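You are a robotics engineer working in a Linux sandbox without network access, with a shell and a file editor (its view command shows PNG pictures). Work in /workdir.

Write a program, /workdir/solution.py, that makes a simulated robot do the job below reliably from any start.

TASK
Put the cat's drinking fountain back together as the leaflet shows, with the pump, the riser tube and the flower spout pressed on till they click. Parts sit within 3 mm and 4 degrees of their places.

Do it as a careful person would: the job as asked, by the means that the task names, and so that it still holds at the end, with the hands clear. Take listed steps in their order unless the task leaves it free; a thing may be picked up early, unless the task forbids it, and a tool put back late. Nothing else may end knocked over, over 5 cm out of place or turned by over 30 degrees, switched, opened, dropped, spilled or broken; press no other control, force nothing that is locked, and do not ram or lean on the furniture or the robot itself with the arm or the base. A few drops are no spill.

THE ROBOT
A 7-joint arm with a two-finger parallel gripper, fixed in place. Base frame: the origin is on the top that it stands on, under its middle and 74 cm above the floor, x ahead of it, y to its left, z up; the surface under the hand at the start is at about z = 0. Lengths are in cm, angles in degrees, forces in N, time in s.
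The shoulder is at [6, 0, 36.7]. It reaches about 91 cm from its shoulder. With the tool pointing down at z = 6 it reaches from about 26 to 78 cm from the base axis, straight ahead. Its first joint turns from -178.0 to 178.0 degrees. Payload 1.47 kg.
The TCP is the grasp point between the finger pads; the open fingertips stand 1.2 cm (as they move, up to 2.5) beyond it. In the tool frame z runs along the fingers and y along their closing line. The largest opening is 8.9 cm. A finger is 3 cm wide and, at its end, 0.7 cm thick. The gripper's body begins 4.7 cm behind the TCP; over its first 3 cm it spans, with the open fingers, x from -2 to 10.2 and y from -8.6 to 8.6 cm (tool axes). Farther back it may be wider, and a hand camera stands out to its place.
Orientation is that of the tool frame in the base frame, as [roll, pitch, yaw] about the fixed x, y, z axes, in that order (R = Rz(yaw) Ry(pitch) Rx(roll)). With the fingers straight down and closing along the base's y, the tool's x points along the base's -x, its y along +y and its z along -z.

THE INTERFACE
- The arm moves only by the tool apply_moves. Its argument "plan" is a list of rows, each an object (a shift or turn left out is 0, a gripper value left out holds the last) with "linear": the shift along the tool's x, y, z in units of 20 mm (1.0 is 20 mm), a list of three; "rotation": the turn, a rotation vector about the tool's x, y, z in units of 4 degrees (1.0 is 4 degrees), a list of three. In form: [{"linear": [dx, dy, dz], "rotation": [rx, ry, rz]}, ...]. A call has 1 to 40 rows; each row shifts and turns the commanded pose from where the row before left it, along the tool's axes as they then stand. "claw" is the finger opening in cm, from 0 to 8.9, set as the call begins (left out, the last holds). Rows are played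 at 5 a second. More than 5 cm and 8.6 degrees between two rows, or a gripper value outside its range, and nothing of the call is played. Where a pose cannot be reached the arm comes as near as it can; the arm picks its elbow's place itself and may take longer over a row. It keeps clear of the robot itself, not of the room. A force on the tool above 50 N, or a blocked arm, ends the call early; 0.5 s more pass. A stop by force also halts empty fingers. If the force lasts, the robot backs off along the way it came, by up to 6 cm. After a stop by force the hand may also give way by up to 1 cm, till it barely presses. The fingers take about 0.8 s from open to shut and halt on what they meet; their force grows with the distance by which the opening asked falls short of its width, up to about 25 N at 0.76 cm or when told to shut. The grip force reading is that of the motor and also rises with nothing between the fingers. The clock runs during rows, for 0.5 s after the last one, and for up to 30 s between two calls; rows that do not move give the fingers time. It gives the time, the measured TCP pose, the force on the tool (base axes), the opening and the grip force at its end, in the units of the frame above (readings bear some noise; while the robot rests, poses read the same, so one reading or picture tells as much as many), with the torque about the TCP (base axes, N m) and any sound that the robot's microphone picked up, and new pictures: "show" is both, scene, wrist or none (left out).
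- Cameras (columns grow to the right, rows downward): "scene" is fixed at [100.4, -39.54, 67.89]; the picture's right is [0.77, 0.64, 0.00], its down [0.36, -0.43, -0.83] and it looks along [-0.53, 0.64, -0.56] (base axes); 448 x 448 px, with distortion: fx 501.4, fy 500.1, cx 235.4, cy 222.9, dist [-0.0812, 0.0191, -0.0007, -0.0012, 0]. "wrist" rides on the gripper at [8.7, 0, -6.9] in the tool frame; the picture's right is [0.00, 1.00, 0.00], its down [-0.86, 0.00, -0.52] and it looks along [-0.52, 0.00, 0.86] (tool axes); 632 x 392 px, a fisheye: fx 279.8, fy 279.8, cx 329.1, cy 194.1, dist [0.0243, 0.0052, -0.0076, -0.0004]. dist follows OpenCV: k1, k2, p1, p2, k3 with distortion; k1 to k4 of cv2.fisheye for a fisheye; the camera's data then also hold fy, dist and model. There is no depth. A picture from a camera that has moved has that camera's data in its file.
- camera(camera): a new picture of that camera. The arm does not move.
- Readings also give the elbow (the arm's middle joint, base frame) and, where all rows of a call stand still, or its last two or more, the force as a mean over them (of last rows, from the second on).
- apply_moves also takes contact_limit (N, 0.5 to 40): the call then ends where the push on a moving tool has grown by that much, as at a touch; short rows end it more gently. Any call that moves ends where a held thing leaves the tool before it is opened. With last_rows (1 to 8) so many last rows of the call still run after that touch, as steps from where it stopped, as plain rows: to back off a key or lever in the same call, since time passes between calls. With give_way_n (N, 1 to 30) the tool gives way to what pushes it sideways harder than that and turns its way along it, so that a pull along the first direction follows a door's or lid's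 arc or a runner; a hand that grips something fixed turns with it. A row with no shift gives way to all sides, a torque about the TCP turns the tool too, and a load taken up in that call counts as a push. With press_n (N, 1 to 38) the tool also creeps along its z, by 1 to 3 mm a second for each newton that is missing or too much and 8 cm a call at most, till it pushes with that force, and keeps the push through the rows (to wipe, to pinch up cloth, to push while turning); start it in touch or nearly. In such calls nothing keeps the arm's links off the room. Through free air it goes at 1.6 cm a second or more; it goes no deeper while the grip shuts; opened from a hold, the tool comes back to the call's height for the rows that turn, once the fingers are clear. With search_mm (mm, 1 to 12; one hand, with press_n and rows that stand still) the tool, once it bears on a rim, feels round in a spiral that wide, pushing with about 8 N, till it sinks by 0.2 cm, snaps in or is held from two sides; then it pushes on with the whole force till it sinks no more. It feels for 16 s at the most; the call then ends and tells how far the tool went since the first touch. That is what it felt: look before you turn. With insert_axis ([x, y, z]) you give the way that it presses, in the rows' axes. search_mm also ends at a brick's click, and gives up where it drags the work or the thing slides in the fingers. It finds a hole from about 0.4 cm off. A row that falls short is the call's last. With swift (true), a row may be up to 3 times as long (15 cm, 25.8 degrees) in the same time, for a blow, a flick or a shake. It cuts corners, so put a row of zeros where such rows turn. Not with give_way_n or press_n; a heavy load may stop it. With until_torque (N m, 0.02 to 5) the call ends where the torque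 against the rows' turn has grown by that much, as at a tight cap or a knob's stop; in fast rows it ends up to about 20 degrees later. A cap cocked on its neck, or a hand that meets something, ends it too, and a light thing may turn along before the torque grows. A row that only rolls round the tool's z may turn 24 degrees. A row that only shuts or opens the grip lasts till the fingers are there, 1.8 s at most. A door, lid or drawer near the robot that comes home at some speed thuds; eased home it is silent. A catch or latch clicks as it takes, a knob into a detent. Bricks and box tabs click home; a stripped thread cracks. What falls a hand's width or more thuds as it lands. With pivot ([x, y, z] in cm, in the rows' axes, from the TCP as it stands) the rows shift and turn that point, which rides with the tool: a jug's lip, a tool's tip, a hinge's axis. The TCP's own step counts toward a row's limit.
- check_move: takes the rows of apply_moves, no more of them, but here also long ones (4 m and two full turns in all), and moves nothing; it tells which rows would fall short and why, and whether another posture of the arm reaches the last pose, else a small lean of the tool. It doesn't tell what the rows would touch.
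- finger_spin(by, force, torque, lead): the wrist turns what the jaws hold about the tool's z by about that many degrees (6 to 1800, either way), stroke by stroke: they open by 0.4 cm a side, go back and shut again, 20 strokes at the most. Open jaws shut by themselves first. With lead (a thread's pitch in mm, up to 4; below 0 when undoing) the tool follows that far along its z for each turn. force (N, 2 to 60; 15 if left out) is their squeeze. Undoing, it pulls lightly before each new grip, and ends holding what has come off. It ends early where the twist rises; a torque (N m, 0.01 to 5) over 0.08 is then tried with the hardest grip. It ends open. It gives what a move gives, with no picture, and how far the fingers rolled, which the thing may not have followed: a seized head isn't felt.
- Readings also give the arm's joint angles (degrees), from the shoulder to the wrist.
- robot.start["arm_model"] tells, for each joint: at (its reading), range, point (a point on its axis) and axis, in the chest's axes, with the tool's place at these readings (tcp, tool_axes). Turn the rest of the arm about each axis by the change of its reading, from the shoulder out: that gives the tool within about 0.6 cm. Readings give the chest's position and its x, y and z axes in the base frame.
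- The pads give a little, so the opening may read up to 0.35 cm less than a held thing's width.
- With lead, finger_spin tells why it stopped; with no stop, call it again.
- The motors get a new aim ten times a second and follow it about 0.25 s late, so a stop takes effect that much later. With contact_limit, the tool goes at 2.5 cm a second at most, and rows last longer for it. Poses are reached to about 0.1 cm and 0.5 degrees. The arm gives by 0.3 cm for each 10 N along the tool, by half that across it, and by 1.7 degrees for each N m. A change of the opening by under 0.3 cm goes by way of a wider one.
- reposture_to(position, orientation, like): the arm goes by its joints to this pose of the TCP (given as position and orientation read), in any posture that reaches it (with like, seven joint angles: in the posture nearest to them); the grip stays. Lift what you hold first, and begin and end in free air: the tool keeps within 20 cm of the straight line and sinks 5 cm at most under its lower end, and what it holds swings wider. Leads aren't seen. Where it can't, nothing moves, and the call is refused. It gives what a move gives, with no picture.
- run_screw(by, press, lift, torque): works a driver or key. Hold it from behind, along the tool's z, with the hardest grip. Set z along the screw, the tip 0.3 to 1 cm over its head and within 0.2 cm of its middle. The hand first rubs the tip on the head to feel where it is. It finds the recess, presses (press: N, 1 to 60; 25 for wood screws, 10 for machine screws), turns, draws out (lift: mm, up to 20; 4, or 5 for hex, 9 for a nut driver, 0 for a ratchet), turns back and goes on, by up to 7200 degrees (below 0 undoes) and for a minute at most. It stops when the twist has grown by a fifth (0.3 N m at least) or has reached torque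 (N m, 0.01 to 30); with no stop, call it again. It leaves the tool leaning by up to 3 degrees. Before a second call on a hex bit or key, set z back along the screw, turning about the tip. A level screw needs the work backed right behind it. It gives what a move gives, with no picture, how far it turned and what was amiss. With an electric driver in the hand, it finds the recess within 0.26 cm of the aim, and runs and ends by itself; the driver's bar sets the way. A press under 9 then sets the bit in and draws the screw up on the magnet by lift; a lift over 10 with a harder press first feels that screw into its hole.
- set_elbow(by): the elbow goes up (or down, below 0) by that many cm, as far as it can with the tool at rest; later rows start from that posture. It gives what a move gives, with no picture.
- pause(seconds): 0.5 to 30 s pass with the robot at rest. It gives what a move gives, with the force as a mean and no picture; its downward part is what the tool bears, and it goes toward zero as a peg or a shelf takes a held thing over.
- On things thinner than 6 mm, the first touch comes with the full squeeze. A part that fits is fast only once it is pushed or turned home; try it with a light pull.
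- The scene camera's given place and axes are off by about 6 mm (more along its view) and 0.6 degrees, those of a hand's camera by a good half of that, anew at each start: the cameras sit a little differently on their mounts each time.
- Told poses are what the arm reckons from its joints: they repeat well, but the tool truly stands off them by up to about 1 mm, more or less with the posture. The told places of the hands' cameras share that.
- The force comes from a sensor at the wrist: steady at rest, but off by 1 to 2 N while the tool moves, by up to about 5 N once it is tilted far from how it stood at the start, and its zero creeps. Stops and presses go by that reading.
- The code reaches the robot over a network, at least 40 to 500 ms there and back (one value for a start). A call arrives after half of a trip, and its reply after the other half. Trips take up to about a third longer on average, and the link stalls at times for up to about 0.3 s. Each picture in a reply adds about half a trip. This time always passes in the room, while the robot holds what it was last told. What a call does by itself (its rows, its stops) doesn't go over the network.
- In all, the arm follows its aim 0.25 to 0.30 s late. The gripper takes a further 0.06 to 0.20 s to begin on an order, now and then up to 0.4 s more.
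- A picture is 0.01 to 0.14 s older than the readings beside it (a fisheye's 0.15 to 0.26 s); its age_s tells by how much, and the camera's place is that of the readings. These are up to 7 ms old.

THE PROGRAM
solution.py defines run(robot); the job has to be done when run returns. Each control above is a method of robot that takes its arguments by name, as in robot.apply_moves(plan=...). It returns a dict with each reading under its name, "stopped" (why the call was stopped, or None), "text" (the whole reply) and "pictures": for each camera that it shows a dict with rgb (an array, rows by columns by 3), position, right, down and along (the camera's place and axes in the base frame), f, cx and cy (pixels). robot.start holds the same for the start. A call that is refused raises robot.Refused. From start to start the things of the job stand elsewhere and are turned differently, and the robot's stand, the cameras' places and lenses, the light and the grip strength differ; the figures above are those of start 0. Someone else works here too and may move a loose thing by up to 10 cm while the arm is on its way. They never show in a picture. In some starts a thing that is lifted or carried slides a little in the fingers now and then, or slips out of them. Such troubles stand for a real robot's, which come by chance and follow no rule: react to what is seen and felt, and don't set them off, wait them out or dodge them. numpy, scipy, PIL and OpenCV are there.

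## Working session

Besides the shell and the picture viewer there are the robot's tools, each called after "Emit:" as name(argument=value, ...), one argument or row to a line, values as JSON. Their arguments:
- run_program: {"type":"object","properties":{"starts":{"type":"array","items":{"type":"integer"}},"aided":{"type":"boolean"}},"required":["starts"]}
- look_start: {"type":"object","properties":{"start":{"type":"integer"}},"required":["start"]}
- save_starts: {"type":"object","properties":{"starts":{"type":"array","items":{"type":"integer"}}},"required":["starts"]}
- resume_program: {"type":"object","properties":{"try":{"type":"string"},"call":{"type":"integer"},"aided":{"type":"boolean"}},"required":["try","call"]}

Start 0 reads:
t: 0.0
position: [40.42, 16.17, 34.41]
orientation: [180.0, 0.0, -180.0]
contact_force: [0.0, 0.0, 0.0]
torque: [0.0, 0.0, 0.0]
finger_gap: 8.88
grasp_force: 0.1
joint angles: [71.1, -24.1, -40.5, 131.8, -16.7, 67.9, -140.4]
elbow: [6.51, -9.0, 65.11]
chest position: [-0.01, 0.01, 36.7]
chest axes: [[1.0, 0.0, 0.0], [0.0, 1.0, 0.0], [0.0, 0.0, 1.0]]
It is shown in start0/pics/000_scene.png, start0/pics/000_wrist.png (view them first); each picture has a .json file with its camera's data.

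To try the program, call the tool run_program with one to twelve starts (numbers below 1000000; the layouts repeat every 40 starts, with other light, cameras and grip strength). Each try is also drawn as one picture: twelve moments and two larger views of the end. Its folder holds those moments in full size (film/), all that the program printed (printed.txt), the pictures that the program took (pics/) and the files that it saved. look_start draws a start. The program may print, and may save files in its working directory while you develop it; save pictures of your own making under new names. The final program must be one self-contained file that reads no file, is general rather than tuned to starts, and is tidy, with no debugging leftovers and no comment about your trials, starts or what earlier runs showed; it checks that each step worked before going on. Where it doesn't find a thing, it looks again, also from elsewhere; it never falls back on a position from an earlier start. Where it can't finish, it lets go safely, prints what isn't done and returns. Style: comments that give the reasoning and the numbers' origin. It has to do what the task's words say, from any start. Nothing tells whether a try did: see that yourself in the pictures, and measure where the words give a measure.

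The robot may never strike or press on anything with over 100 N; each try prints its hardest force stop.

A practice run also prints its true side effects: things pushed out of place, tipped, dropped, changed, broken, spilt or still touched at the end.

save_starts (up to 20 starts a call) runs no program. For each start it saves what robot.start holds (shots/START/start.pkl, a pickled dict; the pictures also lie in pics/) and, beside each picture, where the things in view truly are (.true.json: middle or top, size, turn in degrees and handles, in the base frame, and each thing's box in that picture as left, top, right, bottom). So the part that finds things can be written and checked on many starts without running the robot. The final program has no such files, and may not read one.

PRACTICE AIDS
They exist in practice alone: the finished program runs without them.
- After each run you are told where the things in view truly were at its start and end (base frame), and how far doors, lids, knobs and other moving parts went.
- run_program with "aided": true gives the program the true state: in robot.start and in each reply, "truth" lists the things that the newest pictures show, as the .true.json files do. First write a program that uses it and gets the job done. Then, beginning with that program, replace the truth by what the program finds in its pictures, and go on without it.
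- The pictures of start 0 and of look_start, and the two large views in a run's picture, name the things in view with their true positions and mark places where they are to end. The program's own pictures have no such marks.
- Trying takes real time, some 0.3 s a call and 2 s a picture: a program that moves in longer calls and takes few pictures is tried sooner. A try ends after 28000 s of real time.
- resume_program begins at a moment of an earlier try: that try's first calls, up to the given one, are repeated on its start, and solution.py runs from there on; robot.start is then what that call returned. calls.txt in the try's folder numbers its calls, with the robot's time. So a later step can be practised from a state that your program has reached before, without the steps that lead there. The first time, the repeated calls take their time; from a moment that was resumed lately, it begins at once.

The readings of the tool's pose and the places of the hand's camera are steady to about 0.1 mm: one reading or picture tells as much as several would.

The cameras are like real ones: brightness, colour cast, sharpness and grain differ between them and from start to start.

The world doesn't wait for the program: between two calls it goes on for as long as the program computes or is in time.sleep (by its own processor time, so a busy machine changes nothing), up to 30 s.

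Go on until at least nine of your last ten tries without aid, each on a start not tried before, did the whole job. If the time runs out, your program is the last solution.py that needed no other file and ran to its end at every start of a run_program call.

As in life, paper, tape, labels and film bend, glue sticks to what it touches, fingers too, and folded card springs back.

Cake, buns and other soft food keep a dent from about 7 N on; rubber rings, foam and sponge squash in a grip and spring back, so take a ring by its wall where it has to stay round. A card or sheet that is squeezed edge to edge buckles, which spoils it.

```bash
cd /workdir; ls -laR . | head -50; nproc; python3 -c "import numpy, scipy, cv2, PIL; print(numpy.__version__, scipy.__version__, cv2.__version__, PIL.__version__)"; cat start0/pics/*.json
```

```text
.:
total 16
drwxr-xr-x  4 agent agent 4096 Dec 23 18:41 .
drwxr-xr-x 22 root  root  4096 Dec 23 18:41 ..
drwxr-xr-x  2 agent agent 4096 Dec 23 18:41 pics
drwxr-xr-x  3 agent agent 4096 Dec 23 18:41 start0

./pics:
total 8
drwxr-xr-x 2 agent agent 4096 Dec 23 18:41 .
drwxr-xr-x 4 agent agent 4096 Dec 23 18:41 ..

./start0:
total 12
drwxr-xr-x 3 agent agent 4096 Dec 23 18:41 .
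drwxr-xr-x 4 agent agent 4096 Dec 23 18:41 ..
drwxr-xr-x 2 agent agent 4096 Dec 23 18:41 pics

./start0/pics:
total 660
drwxr-xr-x 2 agent agent   4096 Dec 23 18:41 .
drwxr-xr-x 3 agent agent   4096 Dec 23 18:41 ..
-rw-r--r-- 1 agent agent    275 Jan  1  1970 000_scene.json
-rw-r--r-- 1 agent agent 300049 Jan  1  1970 000_scene.png
-rw-r--r-- 1 agent agent    268 Jan  1  1970 000_wrist.json
-rw-r--r-- 1 agent agent 352341 Jan  1  1970 000_wrist.png
2
2.3.5 1.16.1 4.12.0 12.3.0
{"position": [100.4, -39.54, 67.89], "right": [0.7663, 0.6425, 0.0], "down": [0.3581, -0.4271, -0.8302], "along": [-0.5334, 0.6362, -0.5574], "f": 501.4, "cx": 235.4, "cy": 222.9, "fy": 500.1, "dist": [-0.0812, 0.0191, -0.0007, -0.0012, 0], "model": "radial", "age_s": 0.096}{"position": [31.77, 16.16, 41.34], "right": [-0.0006, 1.0, -0.0003], "down": [0.8551, 0.0007, 0.5184], "along": [0.5184, -0.0, -0.8551], "f": 279.8, "cx": 329.1, "cy": 194.1, "fy": 279.8, "dist": [0.0243, 0.0052, -0.0076, -0.0004], "model": "fisheye", "age_s": 0.195}
```

View /workdir/start0/pics/000_scene.png

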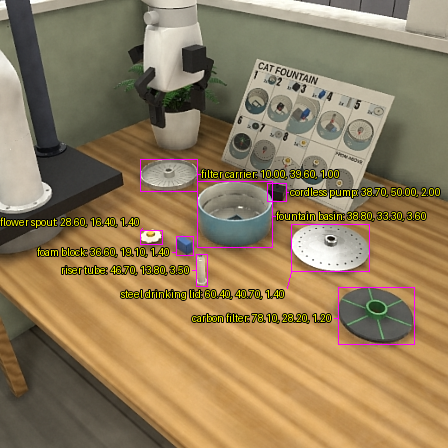

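View /workdir/start0/pics/000_wrist.png

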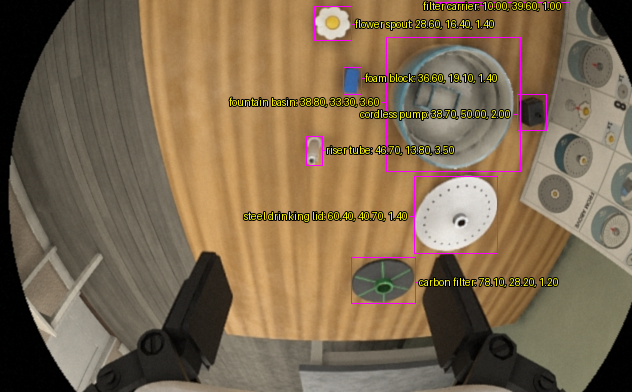

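Emit:
save_starts(
  starts=[0,1,2,3,4,5,6,7,8,9,10,11,12,13,14,15,16,17,18,19],
)

```text
shots/0: start.pkl, pics/000_scene.true.json, pics/000_wrist.true.json
shots/1: start.pkl, pics/000_scene.true.json, pics/000_wrist.true.json
shots/2: start.pkl, pics/000_scene.true.json, pics/000_wrist.true.json
shots/3: start.pkl, pics/000_scene.true.json, pics/000_wrist.true.json
shots/4: start.pkl, pics/000_scene.true.json, pics/000_wrist.true.json
shots/5: start.pkl, pics/000_scene.true.json, pics/000_wrist.true.json
shots/6: start.pkl, pics/000_scene.true.json, pics/000_wrist.true.json
shots/7: start.pkl, pics/000_scene.true.json, pics/000_wrist.true.json
shots/8: start.pkl, pics/000_scene.true.json, pics/000_wrist.true.json
shots/9: start.pkl, pics/000_scene.true.json, pics/000_wrist.true.json
shots/10: start.pkl, pics/000_scene.true.json, pics/000_wrist.true.json
shots/11: start.pkl, pics/000_scene.true.json, pics/000_wrist.true.json
shots/12: start.pkl, pics/000_scene.true.json, pics/000_wrist.true.json
shots/13: start.pkl, pics/000_scene.true.json, pics/000_wrist.true.json
shots/14: start.pkl, pics/000_scene.true.json, pics/000_wrist.true.json
shots/15: start.pkl, pics/000_scene.true.json, pics/000_wrist.true.json
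shots/16: start.pkl, pics/000_scene.true.json, pics/000_wrist.true.json
shots/17: start.pkl, pics/000_scene.true.json, pics/000_wrist.true.json
shots/18: start.pkl, pics/000_scene.true.json, pics/000_wrist.true.json
shots/19: start.pkl, pics/000_scene.true.json, pics/000_wrist.true.json
```

Emit:
look_start(
  start=1,
)

```text
t: 0.0
position: [46.04, -4.91, 31.19]
orientation: [-180.0, 0.0, -179.9]
contact_force: [0.0, 0.0, 0.0]
torque: [0.0, 0.0, 0.0]
finger_gap: 8.89
grasp_force: 0.0
joint angles: [-94.0, -51.1, 69.3, 128.0, 47.7, 80.3, 134.3]
elbow: [12.4, 21.18, 56.5]
chest position: [0.0, 0.01, 36.69]
chest axes: [[1.0, -0.0002, 0.0], [0.0002, 1.0, 0.0], [0.0, 0.0, 1.0]]
pictures: runs/002_start1/pics/000_scene.png, runs/002_start1/pics/000_wrist.png
```

```bash
cd /workdir; ls -R shots/0 runs; cat shots/0/pics/000_scene.true.json; echo; cat shots/0/pics/000_wrist.true.json; python3 -c "
import pickle
d=pickle.load(open('shots/0/start.pkl','rb'))
for k,v in d.items():
    if k=='pictures':
        for c,p in v.items():
            print(c,{a:(b if a!='rgb' else b.shape) for a,b in p.items()})
    else: print(k,repr(v))
"
```

```text
runs:
002_start1

runs/002_start1:
pics

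runs/002_start1/pics:
000_scene.json
000_scene.png
000_wrist.json
000_wrist.png

shots/0:
pics
start.pkl

shots/0/pics:
000_scene.json
000_scene.png
000_scene.true.json
000_wrist.json
000_wrist.png
000_wrist.true.json
{"time_s": 0.0, "things": [{"name": "fountain basin", "centre": [38.8, 33.3, 3.6], "size": [17.0, 17.0, 7.2], "yaw": -101.0, "tilt": 0, "foot_top_z": [0.0, 7.2], "box": [197, 181, 272, 247]}, {"name": "foam block", "centre": [36.6, 19.1, 1.4], "size": [1.8, 3.4, 2.8], "yaw": 85.0, "tilt": 0, "foot_top_z": [0.0, 2.8], "box": [176, 236, 193, 255]}, {"name": "filter carrier", "centre": [10.0, 39.6, 1.0], "size": [15.5, 15.5, 2.0], "yaw": 0.0, "tilt": 0, "foot_top_z": [0.0, 2.0], "box": [140, 159, 197, 191]}, {"name": "carbon filter", "centre": [78.1, 28.2, 1.2], "size": [14.0, 14.0, 2.3], "yaw": 9.0, "tilt": 0, "foot_top_z": [0.0, 2.3], "box": [338, 287, 414, 344]}, {"name": "steel drinking lid", "centre": [60.4, 40.7, 1.4], "size": [17.2, 17.2, 2.7], "yaw": 0.0, "tilt": 0, "foot_top_z": [0.0, 2.7], "box": [291, 224, 369, 271]}, {"name": "cordless pump", "centre": [38.7, 50.0, 2.0], "size": [4.0, 3.4, 3.9], "yaw": -158.0, "tilt": 0, "foot_top_z": [0.0, 3.9], "box": [267, 183, 286, 201]}, {"name": "riser tube", "centre": [46.7, 13.8, 3.5], "size": [2.2, 2.1, 7.0], "yaw": 8.0, "tilt": 0, "foot_top_z": [0.0, 7.0], "box": [196, 254, 207, 286]}, {"name": "flower spout", "centre": [28.6, 16.4, 1.4], "size": [4.5, 4.5, 2.7], "yaw": 37.0, "tilt": 0, "foot_top_z": [0.0, 2.7], "box": [140, 230, 162, 244]}]}
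{"time_s": 0.0, "things": [{"name": "fountain basin", "centre": [38.8, 33.3, 3.6], "size": [17.0, 17.0, 7.2], "yaw": -101.0, "tilt": 0, "foot_top_z": [0.0, 7.2], "box": [386, 37, 520, 171]}, {"name": "foam block", "centre": [36.6, 19.1, 1.4], "size": [1.8, 3.4, 2.8], "yaw": 85.0, "tilt": 0, "foot_top_z": [0.0, 2.8], "box": [343, 67, 361, 94]}, {"name": "filter carrier", "centre": [10.0, 39.6, 1.0], "size": [15.5, 15.5, 2.0], "yaw": 0.0, "tilt": 0, "foot_top_z": [0.0, 2.0], "box": [423, -121, 569, 2]}, {"name": "carbon filter", "centre": [78.1, 28.2, 1.2], "size": [14.0, 14.0, 2.3], "yaw": 9.0, "tilt": 0, "foot_top_z": [0.0, 2.3], "box": [351, 257, 415, 303]}, {"name": "steel drinking lid", "centre": [60.4, 40.7, 1.4], "size": [17.2, 17.2, 2.7], "yaw": 0.0, "tilt": 0, "foot_top_z": [0.0, 2.7], "box": [414, 176, 497, 253]}, {"name": "cordless pump", "centre": [38.7, 50.0, 2.0], "size": [4.0, 3.4, 3.9], "yaw": -158.0, "tilt": 0, "foot_top_z": [0.0, 3.9], "box": [517, 94, 546, 130]}, {"name": "riser tube", "centre": [46.7, 13.8, 3.5], "size": [2.2, 2.1, 7.0], "yaw": 8.0, "tilt": 0, "foot_top_z": [0.0, 7.0], "box": [306, 136, 322, 165]}, {"name": "flower spout", "centre": [28.6, 16.4, 1.4], "size": [4.5, 4.5, 2.7], "yaw": 37.0, "tilt": 0, "foot_top_z": [0.0, 2.7], "box": [314, 6, 351, 40]}]}stopped None
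text 't: 0.0\nposition: [40.42, 16.17, 34.41]\norientation: [180.0, 0.0, -180.0]\ncontact_force: [0.0, 0.0, 0.0]\ntorque: [0.0, 0.0, 0.0]\nfinger_gap: 8.88\ngrasp_force: 0.1\njoint angles: [71.1, -24.1, -40.5, 131.8, -16.7, 67.9, -140.4]\nelbow: [6.51, -9.0, 65.11]\nchest position: [-0.01, 0.01, 36.7]\nchest axes: [[1.0, 0.0, 0.0], [0.0, 1.0, 0.0], [0.0, 0.0, 1.0]]'
t 0.0
position [40.42, 16.17, 34.41]
orientation [180.0, 0.0, -180.0]
contact_force [0.0, 0.0, 0.0]
torque [0.0, 0.0, 0.0]
finger_gap 8.88
grasp_force 0.1
joint angles [71.1, -24.1, -40.5, 131.8, -16.7, 67.9, -140.4]
elbow [6.51, -9.0, 65.11]
chest position [-0.01, 0.01, 36.7]
chest axes [[1.0, 0.0, 0.0], [0.0, 1.0, 0.0], [0.0, 0.0, 1.0]]
scene {'position': array([100.4 , -39.54,  67.89]), 'right': array([0.7663, 0.6425, 0.    ]), 'down': array([ 0.3581, -0.4271, -0.8302]), 'along': array([-0.5334,  0.6362, -0.5574]), 'f': 501.4, 'cx': 235.4, 'cy': 222.9, 'fy': 500.1, 'dist': array([-0.0812,  0.0191, -0.0007, -0.0012,  0.    ]), 'model': 'radial', 'age_s': 0.096, 'rgb': (448, 448, 3)}
wrist {'position': array([31.77, 16.16, 41.34]), 'right': array([-6.e-04,  1.e+00, -3.e-04]), 'down': array([8.551e-01, 7.000e-04, 5.184e-01]), 'along': array([ 0.5184, -0.    , -0.8551]), 'f': 279.8, 'cx': 329.1, 'cy': 194.1, 'fy': 279.8, 'dist': array([ 0.0243,  0.0052, -0.0076, -0.0004]), 'model': 'fisheye', 'age_s': 0.195, 'rgb': (392, 632, 3)}
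arm_model {'at': [71.12, -24.12, -40.48, 131.76, -16.66, 67.89, -140.38], 'range': [[-175.0, 175.0], [-116.0, 118.0], [-175.0, 175.0], [-3.0, 181.0], [-175.0, 175.0], [-95.0, 178.0], [-175.0, 175.0]], 'point': [[6.0, 0.0, 0.0], [6.0, 0.0, 0.0], [2.13, -11.33, 26.74], [6.53, -8.99, 28.38], [34.54, 11.32, 22.38], [34.54, 11.32, 22.38], [40.4, 16.17, 12.68]], 'axis': [[0.0, 0.0, 1.0], [-0.9462, 0.3235, 0.0], [-0.1322, -0.3867, 0.9127], [-0.528, 0.8067, 0.2653], [0.7138, 0.5909, -0.376], [-0.6378, 0.7702, -0.0003], [0.0005, 0.0, -1.0]], 'slides': [False, False, False, False, False, False, False], 'tcp': [40.41, 16.17, -2.3], 'tool_axes': [[-1.0, -0.0001, -0.0005], [-0.0001, 1.0, 0.0], [0.0005, 0.0, -1.0]]}
```

View /workdir/runs/002_start1/pics/000_scene.png

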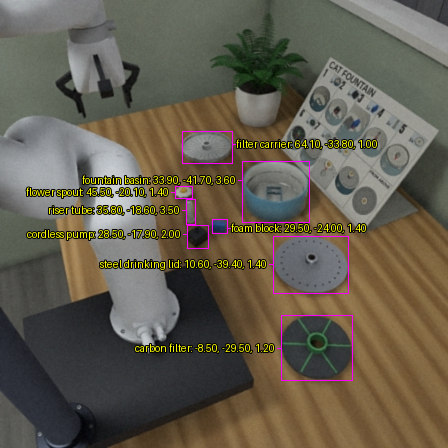

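Emit:
save_starts(
  starts=[20,21,22,23,24,25,26,27,28,29,30,31,32,33,34,35,36,37,38,39],
)

```text
shots/20: start.pkl, pics/000_scene.true.json, pics/000_wrist.true.json
shots/21: start.pkl, pics/000_scene.true.json, pics/000_wrist.true.json
shots/22: start.pkl, pics/000_scene.true.json, pics/000_wrist.true.json
shots/23: start.pkl, pics/000_scene.true.json, pics/000_wrist.true.json
shots/24: start.pkl, pics/000_scene.true.json, pics/000_wrist.true.json
shots/25: start.pkl, pics/000_scene.true.json, pics/000_wrist.true.json
shots/26: start.pkl, pics/000_scene.true.json, pics/000_wrist.true.json
shots/27: start.pkl, pics/000_scene.true.json, pics/000_wrist.true.json
shots/28: start.pkl, pics/000_scene.true.json, pics/000_wrist.true.json
shots/29: start.pkl, pics/000_scene.true.json, pics/000_wrist.true.json
shots/30: start.pkl, pics/000_scene.true.json, pics/000_wrist.true.json
shots/31: start.pkl, pics/000_scene.true.json, pics/000_wrist.true.json
shots/32: start.pkl, pics/000_scene.true.json, pics/000_wrist.true.json
shots/33: start.pkl, pics/000_scene.true.json, pics/000_wrist.true.json
shots/34: start.pkl, pics/000_scene.true.json, pics/000_wrist.true.json
shots/35: start.pkl, pics/000_scene.true.json, pics/000_wrist.true.json
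shots/36: start.pkl, pics/000_scene.true.json, pics/000_wrist.true.json
shots/37: start.pkl, pics/000_scene.true.json, pics/000_wrist.true.json
shots/38: start.pkl, pics/000_scene.true.json, pics/000_wrist.true.json
shots/39: start.pkl, pics/000_scene.true.json, pics/000_wrist.true.json
```

```bash
cd /workdir; cat > tab.py <<'E'
import json,pickle,numpy as np
from PIL import Image
ims=[];ws=[]
for s in range(40):
    d=pickle.load(open(f'shots/{s}/start.pkl','rb'))
    T={}
    for c in('scene','wrist'):
        for t in json.load(open(f'shots/{s}/pics/000_{c}.true.json'))['things']: T[t['name']]=t
    print(s,'tcp',d['position'],d['orientation'],'cam',d['pictures']['scene']['position'],d['pictures']['scene']['f'],d['pictures']['scene']['rgb'].shape,d['pictures']['wrist']['rgb'].shape,d['pictures']['wrist']['f'])
    for n in sorted(T):
        t=T[n]; c=t['centre']
        print('    %-20s'%n,c,'r=%.0f'%np.hypot(c[0],c[1]),t['size'],t['yaw'],t['tilt'],t['foot_top_z'],[k for k in t if k not in('name','centre','size','yaw','tilt','foot_top_z','box')])
    ims.append(d['pictures']['scene']['rgb']);ws.append(d['pictures']['wrist']['rgb'])
import os
os.makedirs('view',exist_ok=True)
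for k in range(0,40,12):
    a=ims[k:k+12]
    while len(a)<12:a.append(a[0]*0)
    Image.fromarray(np.vstack([np.hstack(a[i*4:i*4+4]) for i in range(3)])).save(f'view/scenes{k}.png')
    a=ws[k:k+12]
    while len(a)<12:a.append(a[0]*0)
    Image.fromarray(np.vstack([np.hstack(a[i*3:i*3+3]) for i in range(4)])).save(f'view/wrists{k}.png')
E
python3 tab.py > tab.txt; head -75 tab.txt; grep tcp tab.txt
```

```text
0 tcp [40.42, 16.17, 34.41] [180.0, 0.0, -180.0] cam [100.4  -39.54  67.89] 501.4 (448, 448, 3) (392, 632, 3) 279.8
    carbon filter        [78.1, 28.2, 1.2] r=83 [14.0, 14.0, 2.3] 9.0 0 [0.0, 2.3] []
    cordless pump        [38.7, 50.0, 2.0] r=63 [4.0, 3.4, 3.9] -158.0 0 [0.0, 3.9] []
    filter carrier       [10.0, 39.6, 1.0] r=41 [15.5, 15.5, 2.0] 0.0 0 [0.0, 2.0] []
    flower spout         [28.6, 16.4, 1.4] r=33 [4.5, 4.5, 2.7] 37.0 0 [0.0, 2.7] []
    foam block           [36.6, 19.1, 1.4] r=41 [1.8, 3.4, 2.8] 85.0 0 [0.0, 2.8] []
    fountain basin       [38.8, 33.3, 3.6] r=51 [17.0, 17.0, 7.2] -101.0 0 [0.0, 7.2] []
    riser tube           [46.7, 13.8, 3.5] r=49 [2.2, 2.1, 7.0] 8.0 0 [0.0, 7.0] []
    steel drinking lid   [60.4, 40.7, 1.4] r=73 [17.2, 17.2, 2.7] 0.0 0 [0.0, 2.7] []
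1 tcp [46.04, -4.91, 31.19] [-180.0, 0.0, -179.9] cam [-41.41   2.53  79.28] 427.1 (448, 448, 3) (392, 632, 3) 279.8
    carbon filter        [-8.5, -29.5, 1.2] r=31 [14.0, 14.0, 2.3] -177.0 0 [0.0, 2.3] []
    cordless pump        [28.5, -17.9, 2.0] r=34 [4.0, 3.4, 3.9] 112.0 0 [0.0, 3.9] []
    filter carrier       [64.1, -33.8, 1.0] r=72 [15.5, 15.5, 2.0] -149.0 0 [0.0, 2.0] []
    flower spout         [45.5, -20.1, 1.4] r=50 [4.5, 4.5, 2.7] 48.0 0 [0.0, 2.7] []
    foam block           [29.5, -24.0, 1.4] r=38 [1.8, 3.4, 2.8] -33.0 0 [0.0, 2.8] []
    fountain basin       [33.9, -41.7, 3.6] r=54 [17.0, 17.0, 7.2] -27.0 0 [0.0, 7.2] []
    riser tube           [35.8, -18.6, 3.5] r=40 [2.2, 2.1, 7.0] -156.0 0 [0.0, 7.0] []
    steel drinking lid   [10.6, -39.4, 1.4] r=41 [17.2, 17.2, 2.7] -172.0 0 [0.0, 2.7] []
2 tcp [46.07, 20.37, 33.99] [-179.9, 0.1, 179.9] cam [72.59 51.41 87.73] 485.6 (448, 448, 3) (392, 632, 3) 279.8
    carbon filter        [14.9, -26.6, 1.2] r=30 [14.0, 14.0, 2.3] -105.0 0 [0.0, 2.3] []
    cordless pump        [67.3, -2.5, 2.0] r=67 [4.0, 3.4, 3.9] 144.0 0 [0.0, 3.9] []
    filter carrier       [67.4, 18.8, 1.0] r=70 [15.5, 15.5, 2.0] -140.0 0 [0.0, 2.0] []
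    flower spout         [52.7, 24.5, 1.4] r=58 [4.5, 4.5, 2.7] 162.0 0 [0.0, 2.7] []
    foam block           [61.0, 0.7, 1.4] r=61 [1.8, 3.4, 2.8] 71.0 0 [0.0, 2.8] []
    fountain basin       [45.7, 5.9, 3.6] r=46 [17.0, 17.0, 7.2] 33.0 0 [0.0, 7.2] []
    riser tube           [51.0, -16.7, 3.5] r=54 [2.2, 2.1, 7.0] -151.0 0 [0.0, 7.0] []
    steel drinking lid   [32.7, -15.3, 1.4] r=36 [17.2, 17.2, 2.7] -135.0 0 [0.0, 2.7] []
3 tcp [41.21, -24.81, 36.17] [179.9, 0.0, -179.9] cam [50.52 80.51 79.06] 432.8 (448, 448, 3) (392, 632, 3) 279.8
    carbon filter        [21.7, -33.2, 1.2] r=40 [14.0, 14.0, 2.3] -156.0 0 [0.0, 2.3] []
    cordless pump        [50.5, -4.4, 2.0] r=51 [4.0, 3.4, 3.9] -144.0 0 [0.0, 3.9] []
    filter carrier       [73.3, 17.8, 1.0] r=75 [15.5, 15.5, 2.0] -158.0 0 [0.0, 2.0] []
    flower spout         [61.0, 3.6, 1.4] r=61 [4.5, 4.5, 2.7] -46.0 0 [0.0, 2.7] []
    foam block           [19.4, -8.5, 1.4] r=21 [1.8, 3.4, 2.8] 47.0 0 [0.0, 2.8] []
    fountain basin       [41.7, 12.2, 3.6] r=43 [17.0, 17.0, 7.2] 53.0 0 [0.0, 7.2] []
    leaflet              [65.9, -22.8, 13.3] r=70 [42.0, 19.3, 26.5] -129.0 0 [0.0, 26.5] []
    riser tube           [52.4, 23.0, 3.5] r=57 [2.2, 2.1, 7.0] 49.0 0 [0.0, 7.0] []
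    steel drinking lid   [38.1, -18.2, 1.4] r=42 [17.2, 17.2, 2.7] -135.0 0 [0.0, 2.7] []
4 tcp [20.37, -44.71, 29.52] [180.0, 0.0, -180.0] cam [ 98.17  26.48 121.76] 570.5 (448, 448, 3) (392, 632, 3) 279.8
    carbon filter        [-4.2, -28.7, 1.2] r=29 [14.0, 14.0, 2.3] 148.0 0 [0.0, 2.3] []
    cordless pump        [44.2, -23.7, 2.0] r=50 [4.0, 3.4, 3.9] 84.0 0 [0.0, 3.9] []
    filter carrier       [60.1, -23.6, 1.0] r=65 [15.5, 15.5, 2.0] 165.0 0 [0.0, 2.0] []
    flower spout         [53.3, -3.3, 1.4] r=53 [4.5, 4.5, 2.7] 66.0 0 [0.0, 2.7] []
    foam block           [38.9, -26.4, 1.4] r=47 [1.8, 3.4, 2.8] -148.0 0 [0.0, 2.8] []
    fountain basin       [33.3, -1.7, 3.6] r=33 [17.0, 17.0, 7.2] 82.0 0 [0.0, 7.2] []
    leaflet              [38.8, -50.2, 13.3] r=63 [42.0, 19.3, 26.5] -176.0 0 [0.0, 26.5] []
    riser tube           [44.4, -29.7, 3.5] r=53 [2.2, 2.1, 7.0] 136.0 0 [0.0, 7.0] []
    steel drinking lid   [23.7, -26.7, 1.4] r=36 [17.2, 17.2, 2.7] 2.0 0 [0.0, 2.7] []
5 tcp [36.26, 14.7, 29.2] [-179.9, -0.1, 180.0] cam [112.05  33.49  65.16] 388.4 (448, 448, 3) (392, 632, 3) 279.8
    carbon filter        [7.3, -30.5, 1.2] r=31 [14.0, 14.0, 2.3] 171.0 0 [0.0, 2.3] []
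    cordless pump        [45.7, -37.6, 2.0] r=59 [4.0, 3.4, 3.9] -13.0 0 [0.0, 3.9] []
    filter carrier       [78.2, -17.0, 1.0] r=80 [15.5, 15.5, 2.0] 159.0 0 [0.0, 2.0] []
    flower spout         [56.8, -3.3, 1.4] r=57 [4.5, 4.5, 2.7] -14.0 0 [0.0, 2.7] []
    foam block           [45.8, -28.1, 1.4] r=54 [1.8, 3.4, 2.8] 169.0 0 [0.0, 2.8] []
    fountain basin       [40.3, -4.4, 3.6] r=41 [17.0, 17.0, 7.2] 160.0 0 [0.0, 7.2] []
    riser tube           [62.5, -25.6, 3.5] r=68 [2.2, 2.1, 7.0] -2.0 0 [0.0, 7.0] []
    steel drinking lid   [27.1, -29.6, 1.4] r=40 [17.2, 17.2, 2.7] -180.0 0 [0.0, 2.7] []
6 tcp [46.3, -0.55, 30.87] [179.9, 0.1, 180.0] cam [110.94  -8.59  81.44] 474.6 (448, 448, 3) (392, 632, 3) 279.8
    carbon filter        [7.0, -23.7, 1.2] r=25 [14.0, 14.0, 2.3] -175.0 0 [0.0, 2.3] []
    cordless pump        [45.2, -12.7, 2.0] r=47 [4.0, 3.4, 3.9] 11.0 0 [0.0, 3.9] []
    filter carrier       [75.5, -30.9, 1.0] r=82 [15.5, 15.5, 2.0] -154.0 0 [0.0, 2.0] []
    flower spout         [58.1, -15.4, 1.4] r=60 [4.5, 4.5, 2.7] -96.0 0 [0.0, 2.7] []
    foam block           [35.6, -10.3, 1.4] r=37 [1.8, 3.4, 2.8] 154.0 0 [0.0, 2.8] []
    fountain basin       [44.5, -25.8, 3.6] r=51 [17.0, 17.0, 7.2] -174.0 0 [0.0, 7.2] []
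    riser tube           [45.7, -40.8, 3.5] r=61 [2.2, 2.1, 7.0] 162.0 0 [0.0, 7.0] []
    steel drinking lid   [24.5, -35.5, 1.4] r=43 [17.2, 17.2, 2.7] 180.0 0 [0.0, 2.7] []
7 tcp [38.46, -33.14, 35.43] [179.9, -0.1, -179.9] cam [94.59 -5.83 93.8 ] 425.9 (448, 448, 3) (392, 632, 3) 279.8
    carbon filter        [11.3, -24.2, 1.2] r=27 [14.0, 14.0, 2.3] -180.0 0 [0.0, 2.3] []
    cordless pump        [43.0, -44.4, 2.0] r=62 [4.0, 3.4, 3.9] -6.0 0 [0.0, 3.9] []
    filter carrier       [67.9, -40.4, 1.0] r=79 [15.5, 15.5, 2.0] -169.0 0 [0.0, 2.0] []
    flower spout         [43.4, -34.1, 1.4] r=55 [4.5, 4.5, 2.7] 16.0 0 [0.0, 2.7] []
    foam block           [33.8, -33.6, 1.4] r=48 [1.8, 3.4, 2.8] 40.0 0 [0.0, 2.8] []
    fountain basin       [34.7, -18.4, 3.6] r=39 [17.0, 17.0, 7.2] -104.0 0 [0.0, 7.2] []
    leaflet              [45.4, -64.2, 13.3] r=79 [42.0, 19.3, 26.5] 180.0 0 [0.0, 26.5] []
    riser tube           [65.9, -14.2, 3.5] r=67 [2.2, 2.1, 7.0] -91.0 0 [0.0, 7.0] []
    steel drinking lid   [20.6, -42.4, 1.4] r=47 [17.2, 17.2, 2.7] 180.0 0 [0.0, 2.7] []
0 tcp [40.42, 16.17, 34.41] [180.0, 0.0, -180.0] cam [100.4  -39.54  67.89] 501.4 (448, 448, 3) (392, 632, 3) 279.8
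1 tcp [46.04, -4.91, 31.19] [-180.0, 0.0, -179.9] cam [-41.41   2.53  79.28] 427.1 (448, 448, 3) (392, 632, 3) 279.8
2 tcp [46.07, 20.37, 33.99] [-179.9, 0.1, 179.9] cam [72.59 51.41 87.73] 485.6 (448, 448, 3) (392, 632, 3) 279.8
3 tcp [41.21, -24.81, 36.17] [179.9, 0.0, -179.9] cam [50.52 80.51 79.06] 432.8 (448, 448, 3) (392, 632, 3) 279.8
4 tcp [20.37, -44.71, 29.52] [180.0, 0.0, -180.0] cam [ 98.17  26.48 121.76] 570.5 (448, 448, 3) (392, 632, 3) 279.8
5 tcp [36.26, 14.7, 29.2] [-179.9, -0.1, 180.0] cam [112.05  33.49  65.16] 388.4 (448, 448, 3) (392, 632, 3) 279.8
6 tcp [46.3, -0.55, 30.87] [179.9, 0.1, 180.0] cam [110.94  -8.59  81.44] 474.6 (448, 448, 3) (392, 632, 3) 279.8
7 tcp [38.46, -33.14, 35.43] [179.9, -0.1, -179.9] cam [94.59 -5.83 93.8 ] 425.9 (448, 448, 3) (392, 632, 3) 279.8
8 tcp [47.29, 7.81, 35.81] [180.0, 0.0, 180.0] cam [-5.97 40.53 64.98] 499.7 (448, 448, 3) (392, 632, 3) 279.8
9 tcp [46.15, -3.51, 27.27] [180.0, 0.0, 179.9] cam [115.53  -3.96  84.48] 436.5 (448, 448, 3) (392, 632, 3) 279.8
10 tcp [30.85, 31.66, 32.16] [-180.0, 0.0, -179.9] cam [68.22 69.49 82.06] 380.8 (448, 448, 3) (392, 632, 3) 279.8
11 tcp [42.04, -2.15, 31.8] [-179.9, 0.1, 179.9] cam [89.83 -0.45 86.04] 468.1 (448, 448, 3) (392, 632, 3) 279.8
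12 tcp [30.32, -38.05, 33.17] [180.0, 0.0, -180.0] cam [97.87  4.31 79.82] 473.6 (448, 448, 3) (392, 632, 3) 279.8
13 tcp [44.13, 14.0, 31.91] [-180.0, 0.0, -180.0] cam [ 82.5  -94.63 104.26] 535.4 (448, 448, 3) (392, 632, 3) 279.8
14 tcp [15.65, -39.14, 33.93] [180.0, 0.0, -180.0] cam [71.74 13.61 91.38] 487.7 (448, 448, 3) (392, 632, 3) 279.8
15 tcp [49.26, -0.98, 30.52] [-180.0, 0.1, 180.0] cam [106.91  21.63  84.69] 450.2 (448, 448, 3) (392, 632, 3) 279.8
16 tcp [18.55, 34.82, 29.57] [-180.0, 0.0, -180.0] cam [94.7   0.11 97.11] 427.4 (448, 448, 3) (392, 632, 3) 279.8
17 tcp [48.88, 21.54, 26.42] [-180.0, 0.0, -179.9] cam [1.2672e+02 8.0000e-02 6.9760e+01] 434.3 (448, 448, 3) (392, 632, 3) 279.8
18 tcp [16.8, -47.64, 32.7] [179.9, 0.0, 179.9] cam [116.62  -2.99  72.06] 347.5 (448, 448, 3) (392, 632, 3) 279.8
19 tcp [38.34, -25.94, 36.02] [-179.9, 0.0, 180.0] cam [-19.05 -91.87  83.63] 418.8 (448, 448, 3) (392, 632, 3) 279.8
20 tcp [45.02, 3.12, 35.33] [179.9, 0.1, -180.0] cam [1.1708e+02 5.0000e-02 7.4500e+01] 455.1 (448, 448, 3) (392, 632, 3) 279.8
21 tcp [44.84, -11.52, 32.99] [-180.0, 0.0, -179.9] cam [85.71 -6.83 87.1 ] 404.6 (448, 448, 3) (392, 632, 3) 279.8
22 tcp [36.61, 13.77, 26.23] [-179.9, 0.0, -179.9] cam [-9.69 88.3  92.69] 506.3 (448, 448, 3) (392, 632, 3) 279.8
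23 tcp [43.9, -18.12, 31.24] [180.0, 0.0, 180.0] cam [91.16  4.55 79.14] 491.2 (448, 448, 3) (392, 632, 3) 279.8
24 tcp [38.42, 16.61, 34.26] [-180.0, 0.1, 179.9] cam [103.84  11.32  77.1 ] 370.1 (448, 448, 3) (392, 632, 3) 279.8
25 tcp [39.41, -24.0, 34.05] [-180.0, 0.0, 180.0] cam [109.66  35.73  75.32] 443.4 (448, 448, 3) (392, 632, 3) 279.8
26 tcp [42.76, -17.64, 33.92] [-180.0, 0.0, 179.8] cam [109.57  14.49  64.73] 494.2 (448, 448, 3) (392, 632, 3) 279.8
27 tcp [45.83, -6.6, 28.28] [-180.0, 0.0, -180.0] cam [-20.38  -4.2   89.07] 429.2 (448, 448, 3) (392, 632, 3) 279.8
28 tcp [9.38, 37.72, 29.69] [179.9, 0.0, 179.9] cam [ 3.25 80.82 88.38] 510.6 (448, 448, 3) (392, 632, 3) 279.8
29 tcp [36.48, -38.54, 27.59] [-180.0, 0.0, -179.9] cam [107.31  21.09  68.63] 451.5 (448, 448, 3) (392, 632, 3) 279.8
30 tcp [46.28, -1.68, 33.45] [180.0, 0.0, -179.9] cam [132.8  -15.36  68.27] 426.8 (448, 448, 3) (392, 632, 3) 279.8
31 tcp [19.34, -31.51, 29.27] [180.0, 0.0, 180.0] cam [92.53  2.92 95.2 ] 430.9 (448, 448, 3) (392, 632, 3) 279.8
32 tcp [42.42, -18.54, 33.62] [-180.0, 0.1, 179.8] cam [ 96.77  41.53 122.53] 570.5 (448, 448, 3) (392, 632, 3) 279.8
33 tcp [45.03, 5.43, 30.56] [180.0, 0.0, 180.0] cam [48.38 85.88 86.81] 426.3 (448, 448, 3) (392, 632, 3) 279.8
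34 tcp [40.12, -23.02, 34.3] [-180.0, 0.0, 180.0] cam [93.55 18.25 95.83] 487.0 (448, 448, 3) (392, 632, 3) 279.8
35 tcp [22.86, -37.46, 26.28] [-180.0, 0.0, 180.0] cam [  1.83 -93.35  81.62] 443.0 (448, 448, 3) (392, 632, 3) 279.8
36 tcp [47.54, 9.58, 30.27] [179.8, -0.1, -179.9] cam [108.44  -0.18  86.91] 415.2 (448, 448, 3) (392, 632, 3) 279.8
37 tcp [45.91, 5.88, 27.44] [-179.9, 0.0, 179.9] cam [111.82  -8.05  79.42] 468.3 (448, 448, 3) (392, 632, 3) 279.8
38 tcp [35.29, 12.38, 32.75] [-179.9, 0.0, -179.9] cam [104.83  -2.89  92.72] 383.4 (448, 448, 3) (392, 632, 3) 279.8
39 tcp [34.12, -32.72, 35.32] [-179.9, 0.0, 180.0] cam [102.55  26.8   71.69] 400.1 (448, 448, 3) (392, 632, 3) 279.8
```

View /workdir/view/scenes0.png

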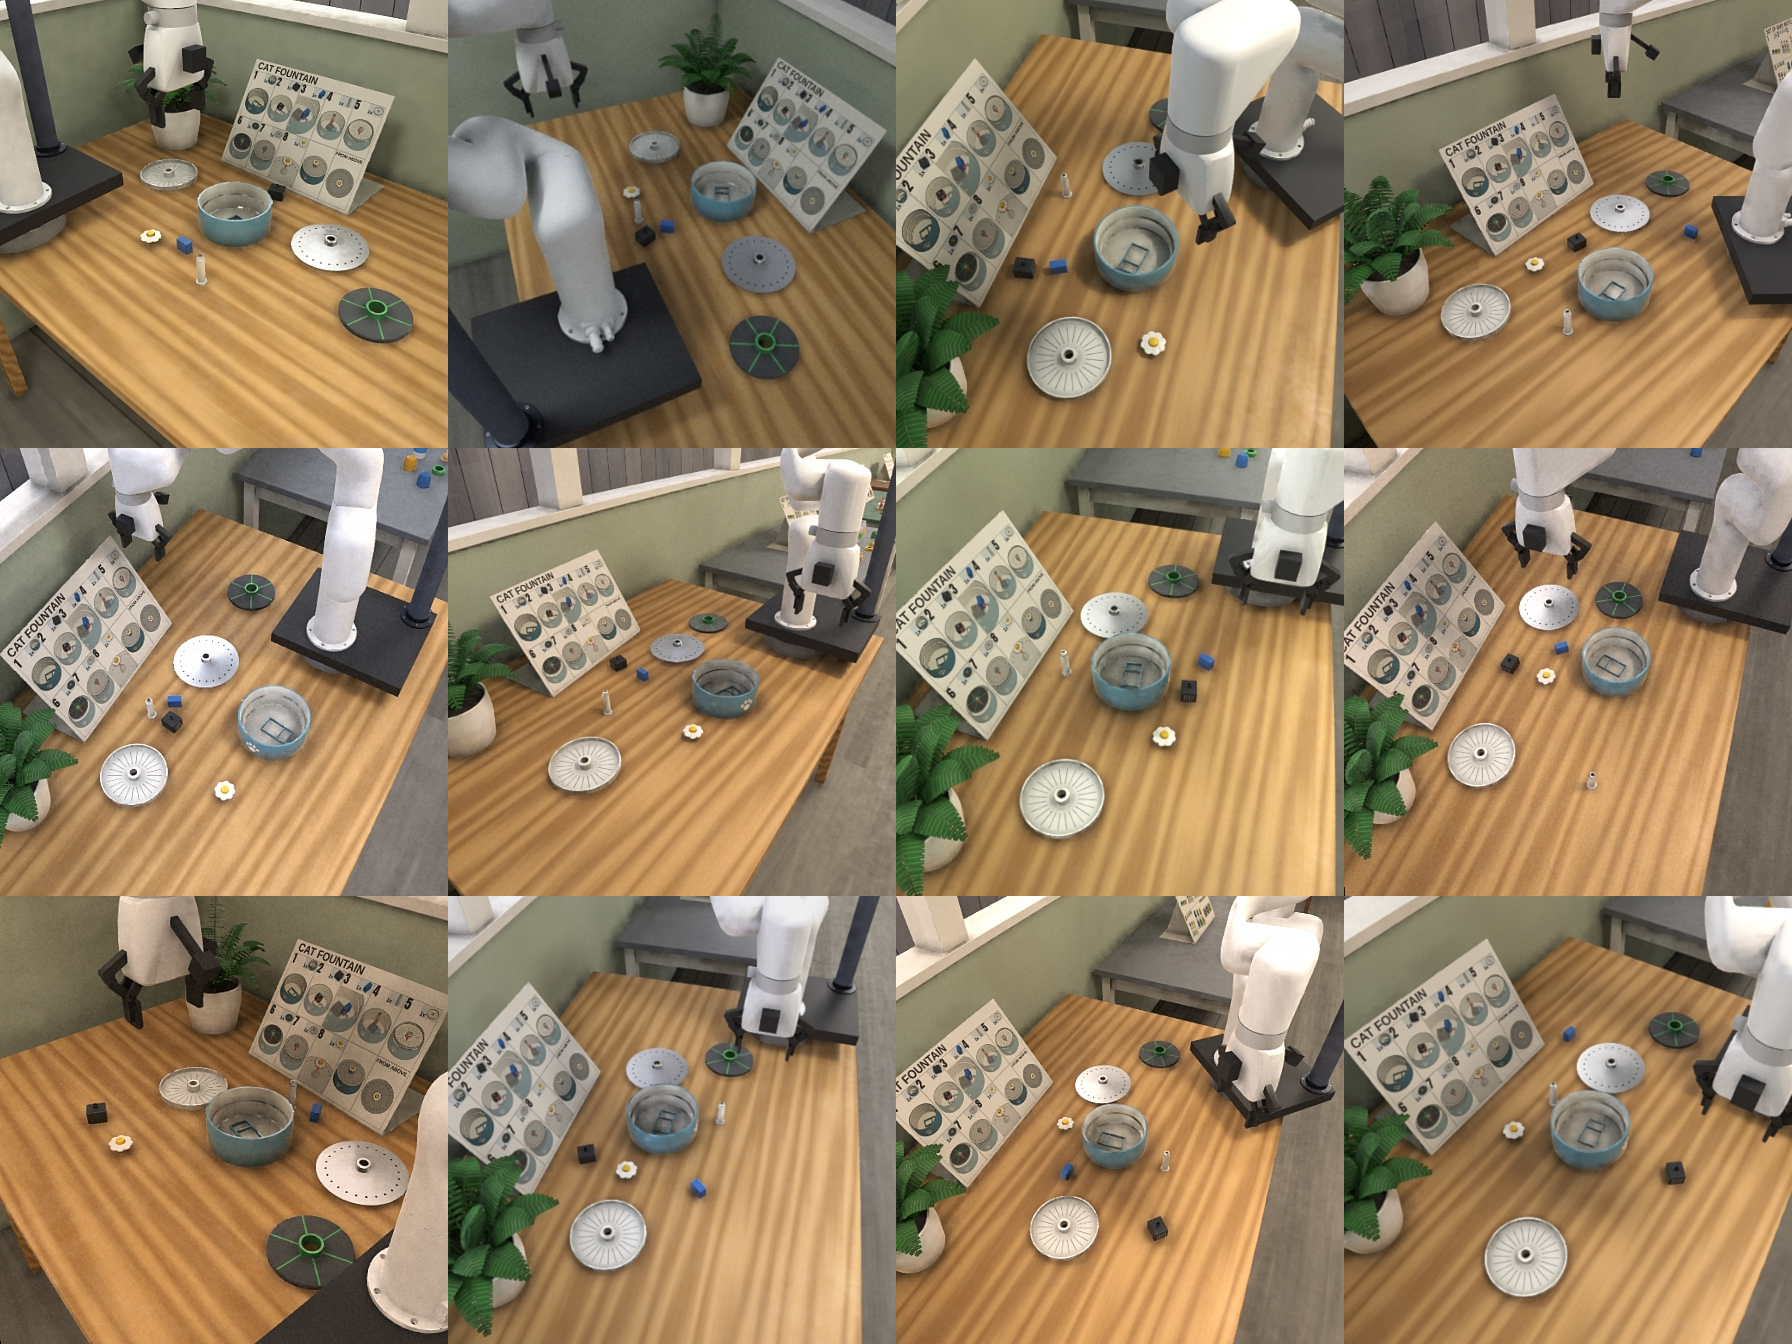

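```bash
cd /workdir; cat > tab2.py <<'E'
import json,pickle,numpy as np
names=['fountain basin','cordless pump','foam block','riser tube','filter carrier','carbon filter','steel drinking lid','flower spout','leaflet']
alln=set()
for s in range(40):
    T={}
    for c in('scene','wrist'):
        for t in json.load(open(f'shots/{s}/pics/000_{c}.true.json'))['things']: T[t['name']]=t
    alln|={(n,tuple(T[n]['size']),T[n]['tilt']) for n in T}
    print('%2d'%s,' | '.join(('%4.0f %4.0f r%2.0f'%(T[n]['centre'][0],T[n]['centre'][1],np.hypot(*T[n]['centre'][:2])) if n in T else ' '*13) for n in names), T.get('leaflet',{}).get('yaw'))
for a in sorted(alln):print(a)
E
python3 tab2.py
```

```text
 0   39   33 r51 |   39   50 r63 |   37   19 r41 |   47   14 r49 |   10   40 r41 |   78   28 r83 |   60   41 r73 |   29   16 r33 |               None
 1   34  -42 r54 |   28  -18 r34 |   30  -24 r38 |   36  -19 r40 |   64  -34 r72 |   -8  -30 r31 |   11  -39 r41 |   46  -20 r50 |               None
 2   46    6 r46 |   67   -2 r67 |   61    1 r61 |   51  -17 r54 |   67   19 r70 |   15  -27 r30 |   33  -15 r36 |   53   24 r58 |               None
 3   42   12 r43 |   50   -4 r51 |   19   -8 r21 |   52   23 r57 |   73   18 r75 |   22  -33 r40 |   38  -18 r42 |   61    4 r61 |   66  -23 r70 -129.0
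 4   33   -2 r33 |   44  -24 r50 |   39  -26 r47 |   44  -30 r53 |   60  -24 r65 |   -4  -29 r29 |   24  -27 r36 |   53   -3 r53 |   39  -50 r63 -176.0
 5   40   -4 r41 |   46  -38 r59 |   46  -28 r54 |   62  -26 r68 |   78  -17 r80 |    7  -30 r31 |   27  -30 r40 |   57   -3 r57 |               None
 6   44  -26 r51 |   45  -13 r47 |   36  -10 r37 |   46  -41 r61 |   76  -31 r82 |    7  -24 r25 |   24  -36 r43 |   58  -15 r60 |               None
 7   35  -18 r39 |   43  -44 r62 |   34  -34 r48 |   66  -14 r67 |   68  -40 r79 |   11  -24 r27 |   21  -42 r47 |   43  -34 r55 |   45  -64 r79 180.0
 8   50  -11 r52 |   76    9 r77 |   47  -26 r54 |   52  -25 r58 |   72  -13 r73 |   23    0 r23 |   30  -20 r36 |   64   10 r65 |               None
 9   50  -24 r55 |   63  -39 r74 |   66  -12 r67 |   44  -11 r46 |   80  -28 r85 |   21  -12 r24 |   30  -31 r43 |   65  -29 r71 |               None
10   47    8 r48 |   47   36 r59 |   62   13 r63 |   38   21 r43 |   67   27 r72 |   20  -22 r30 |   42  -15 r45 |   58   -2 r58 |               None
11   38  -30 r48 |   37   -9 r38 |   12  -51 r53 |   33  -42 r54 |   68  -26 r73 |   -5  -28 r29 |   16  -36 r40 |   46  -45 r64 |               None
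12   44  -31 r54 |   40  -14 r42 |   26  -15 r30 |   32  -52 r61 |   70  -22 r74 |    7  -25 r26 |   24  -40 r47 |   48  -50 r70 |   45  -66 r80 178.0
13   45    2 r45 |   42   19 r46 |   32   -4 r32 |   61   11 r62 |   26   26 r37 |   60  -36 r70 |   67   -4 r67 |   25    5 r25 |   64   26 r69 -46.0
14   31  -41 r51 |   47  -25 r53 |   39  -19 r44 |   44  -48 r65 |   64  -30 r71 |  -10  -22 r24 |   10  -42 r43 |   36   -8 r36 |   33  -65 r73 -175.0
15   54  -10 r55 |   63  -26 r68 |   40  -13 r42 |   54  -22 r59 |   83  -24 r87 |   22   -7 r24 |   31  -27 r41 |   46  -26 r53 |               None
16   40   33 r52 |   41   46 r62 |   37   13 r39 |   43   19 r47 |   12   38 r40 |   79   21 r82 |   60   40 r72 |   33   47 r57 |   41   63 r75 3.0
17   36    9 r37 |   35   31 r46 |   64   21 r67 |   56   11 r57 |   16   33 r36 |   80   14 r81 |   62   38 r73 |   44   32 r55 |   45   61 r75 -3.0
18   53  -18 r56 |   61  -31 r69 |   48   -4 r48 |   50  -46 r68 |   75   -7 r75 |   13  -24 r28 |   30  -36 r47 |   52  -38 r65 |               None
19   28  -40 r48 |   42  -33 r53 |   12  -32 r34 |   24  -54 r60 |   37   -6 r37 |   19  -73 r76 |   40  -60 r72 |   32  -25 r40 |   62  -42 r75 -86.0
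20   46  -28 r53 |   40   -2 r40 |   48   -5 r48 |   48  -44 r65 |   76  -33 r82 |    6  -34 r35 |   24  -36 r43 |   38  -44 r58 |               None
21   40  -27 r48 |   44  -13 r46 |   27  -16 r31 |   27  -23 r36 |   60  -13 r62 |    1  -33 r33 |   20  -36 r41 |   54  -38 r66 |               None
22   34   29 r45 |   20   41 r45 |   46   44 r64 |   16   49 r51 |   45   61 r76 |   23   -2 r23 |   40   10 r42 |   34   43 r54 |   65   28 r70 -90.0
23   29  -32 r43 |   45  -38 r59 |   28   -8 r29 |   48  -44 r65 |   62  -32 r69 |   -9  -25 r26 |   10  -40 r42 |   32  -47 r57 |               None
24   50  -23 r55 |   42   -6 r42 |   36   -7 r36 |   62  -19 r65 |   68    0 r68 |   10  -33 r34 |   31  -24 r39 |   42  -38 r57 |               None
25   54  -22 r58 |   57    1 r57 |   36  -36 r51 |   58   -8 r59 |   80  -28 r85 |   13  -26 r29 |   34  -22 r41 |   67  -12 r68 |   53  -53 r75 -173.0
26   47  -42 r63 |   37  -27 r45 |   41  -20 r46 |   48  -29 r56 |   74  -26 r78 |   14  -19 r24 |   24  -40 r47 |   61  -43 r75 |               None
27   35  -35 r50 |   20  -18 r27 |   22  -39 r45 |   30  -15 r34 |   62  -36 r72 |    6  -23 r24 |   10  -40 r42 |   43  -21 r48 |               None
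28   42   32 r53 |   25   25 r35 |   16   38 r41 |   30   38 r48 |   40   59 r71 |   23    1 r23 |   42   12 r44 |   21   45 r50 |               None
29   43   -8 r43 |   35  -28 r45 |   19  -12 r22 |   46  -34 r58 |   70  -11 r71 |    0  -19 r19 |   22  -24 r33 |   44  -25 r51 |   45  -49 r67 -175.0
30   51   26 r57 |   38   20 r43 |   72   18 r75 |   44   -1 r44 |   25   23 r34 |   89    9 r89 |   70   30 r77 |   56   10 r57 |               None
31   42  -34 r54 |   33  -20 r39 |   55  -35 r65 |   30  -13 r32 |   75  -30 r81 |   -1  -31 r31 |   20  -38 r43 |   49  -13 r50 |   39  -63 r74 173.0
32   42   -9 r43 |   67  -17 r69 |   26  -15 r30 |   51  -40 r65 |   66  -35 r75 |    6  -20 r21 |   27  -35 r44 |   50  -34 r60 |               None
33   32   24 r40 |   52   22 r56 |   53   10 r54 |   54   32 r63 |   65   40 r76 |   14  -16 r21 |   38   -5 r38 |   45   10 r46 |   67   -9 r68 -133.0
34   51  -27 r58 |   38  -17 r42 |   54  -14 r56 |   64  -12 r65 |   78  -32 r84 |    4  -34 r34 |   25  -36 r44 |   52  -42 r66 |               None
35   39  -41 r57 |   18  -23 r30 |   20  -51 r55 |   26  -40 r48 |   36   -6 r37 |   21  -65 r68 |   40  -60 r73 |   46  -24 r52 |               None
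36   44   28 r52 |   30   28 r41 |   31   35 r47 |   34   11 r36 |   16   33 r36 |   75   14 r77 |   64   34 r73 |   34   42 r54 |               None
37   37   21 r43 |   44   45 r63 |   57   17 r59 |   27   42 r50 |   10   40 r41 |   79   41 r89 |   60   40 r73 |   14   23 r27 |               None
38   55   20 r58 |   30   20 r36 |   42   50 r65 |   40   28 r48 |   21   38 r44 |   85   16 r86 |   64   41 r76 |   42   35 r54 |               None
39   40  -10 r42 |   36  -38 r52 |    0  -40 r40 |   30  -42 r52 |   62  -38 r73 |   -3  -19 r19 |   16  -32 r36 |   46  -42 r63 |   40  -61 r73 180.0
('carbon filter', (14.0, 14.0, 2.3), 0)
('cordless pump', (4.0, 3.4, 3.9), 0)
('fern', (33.6, 33.6, 34.0), 0)
('filter carrier', (15.5, 15.5, 2.0), 0)
('flower spout', (4.5, 4.5, 2.7), 0)
('foam block', (1.8, 3.4, 2.8), 0)
('fountain basin', (17.0, 17.0, 7.2), 0)
('leaflet', (42.0, 19.3, 26.5), 0)
('riser tube', (2.2, 2.1, 7.0), 0)
('steel drinking lid', (17.2, 17.2, 2.7), 0)
```

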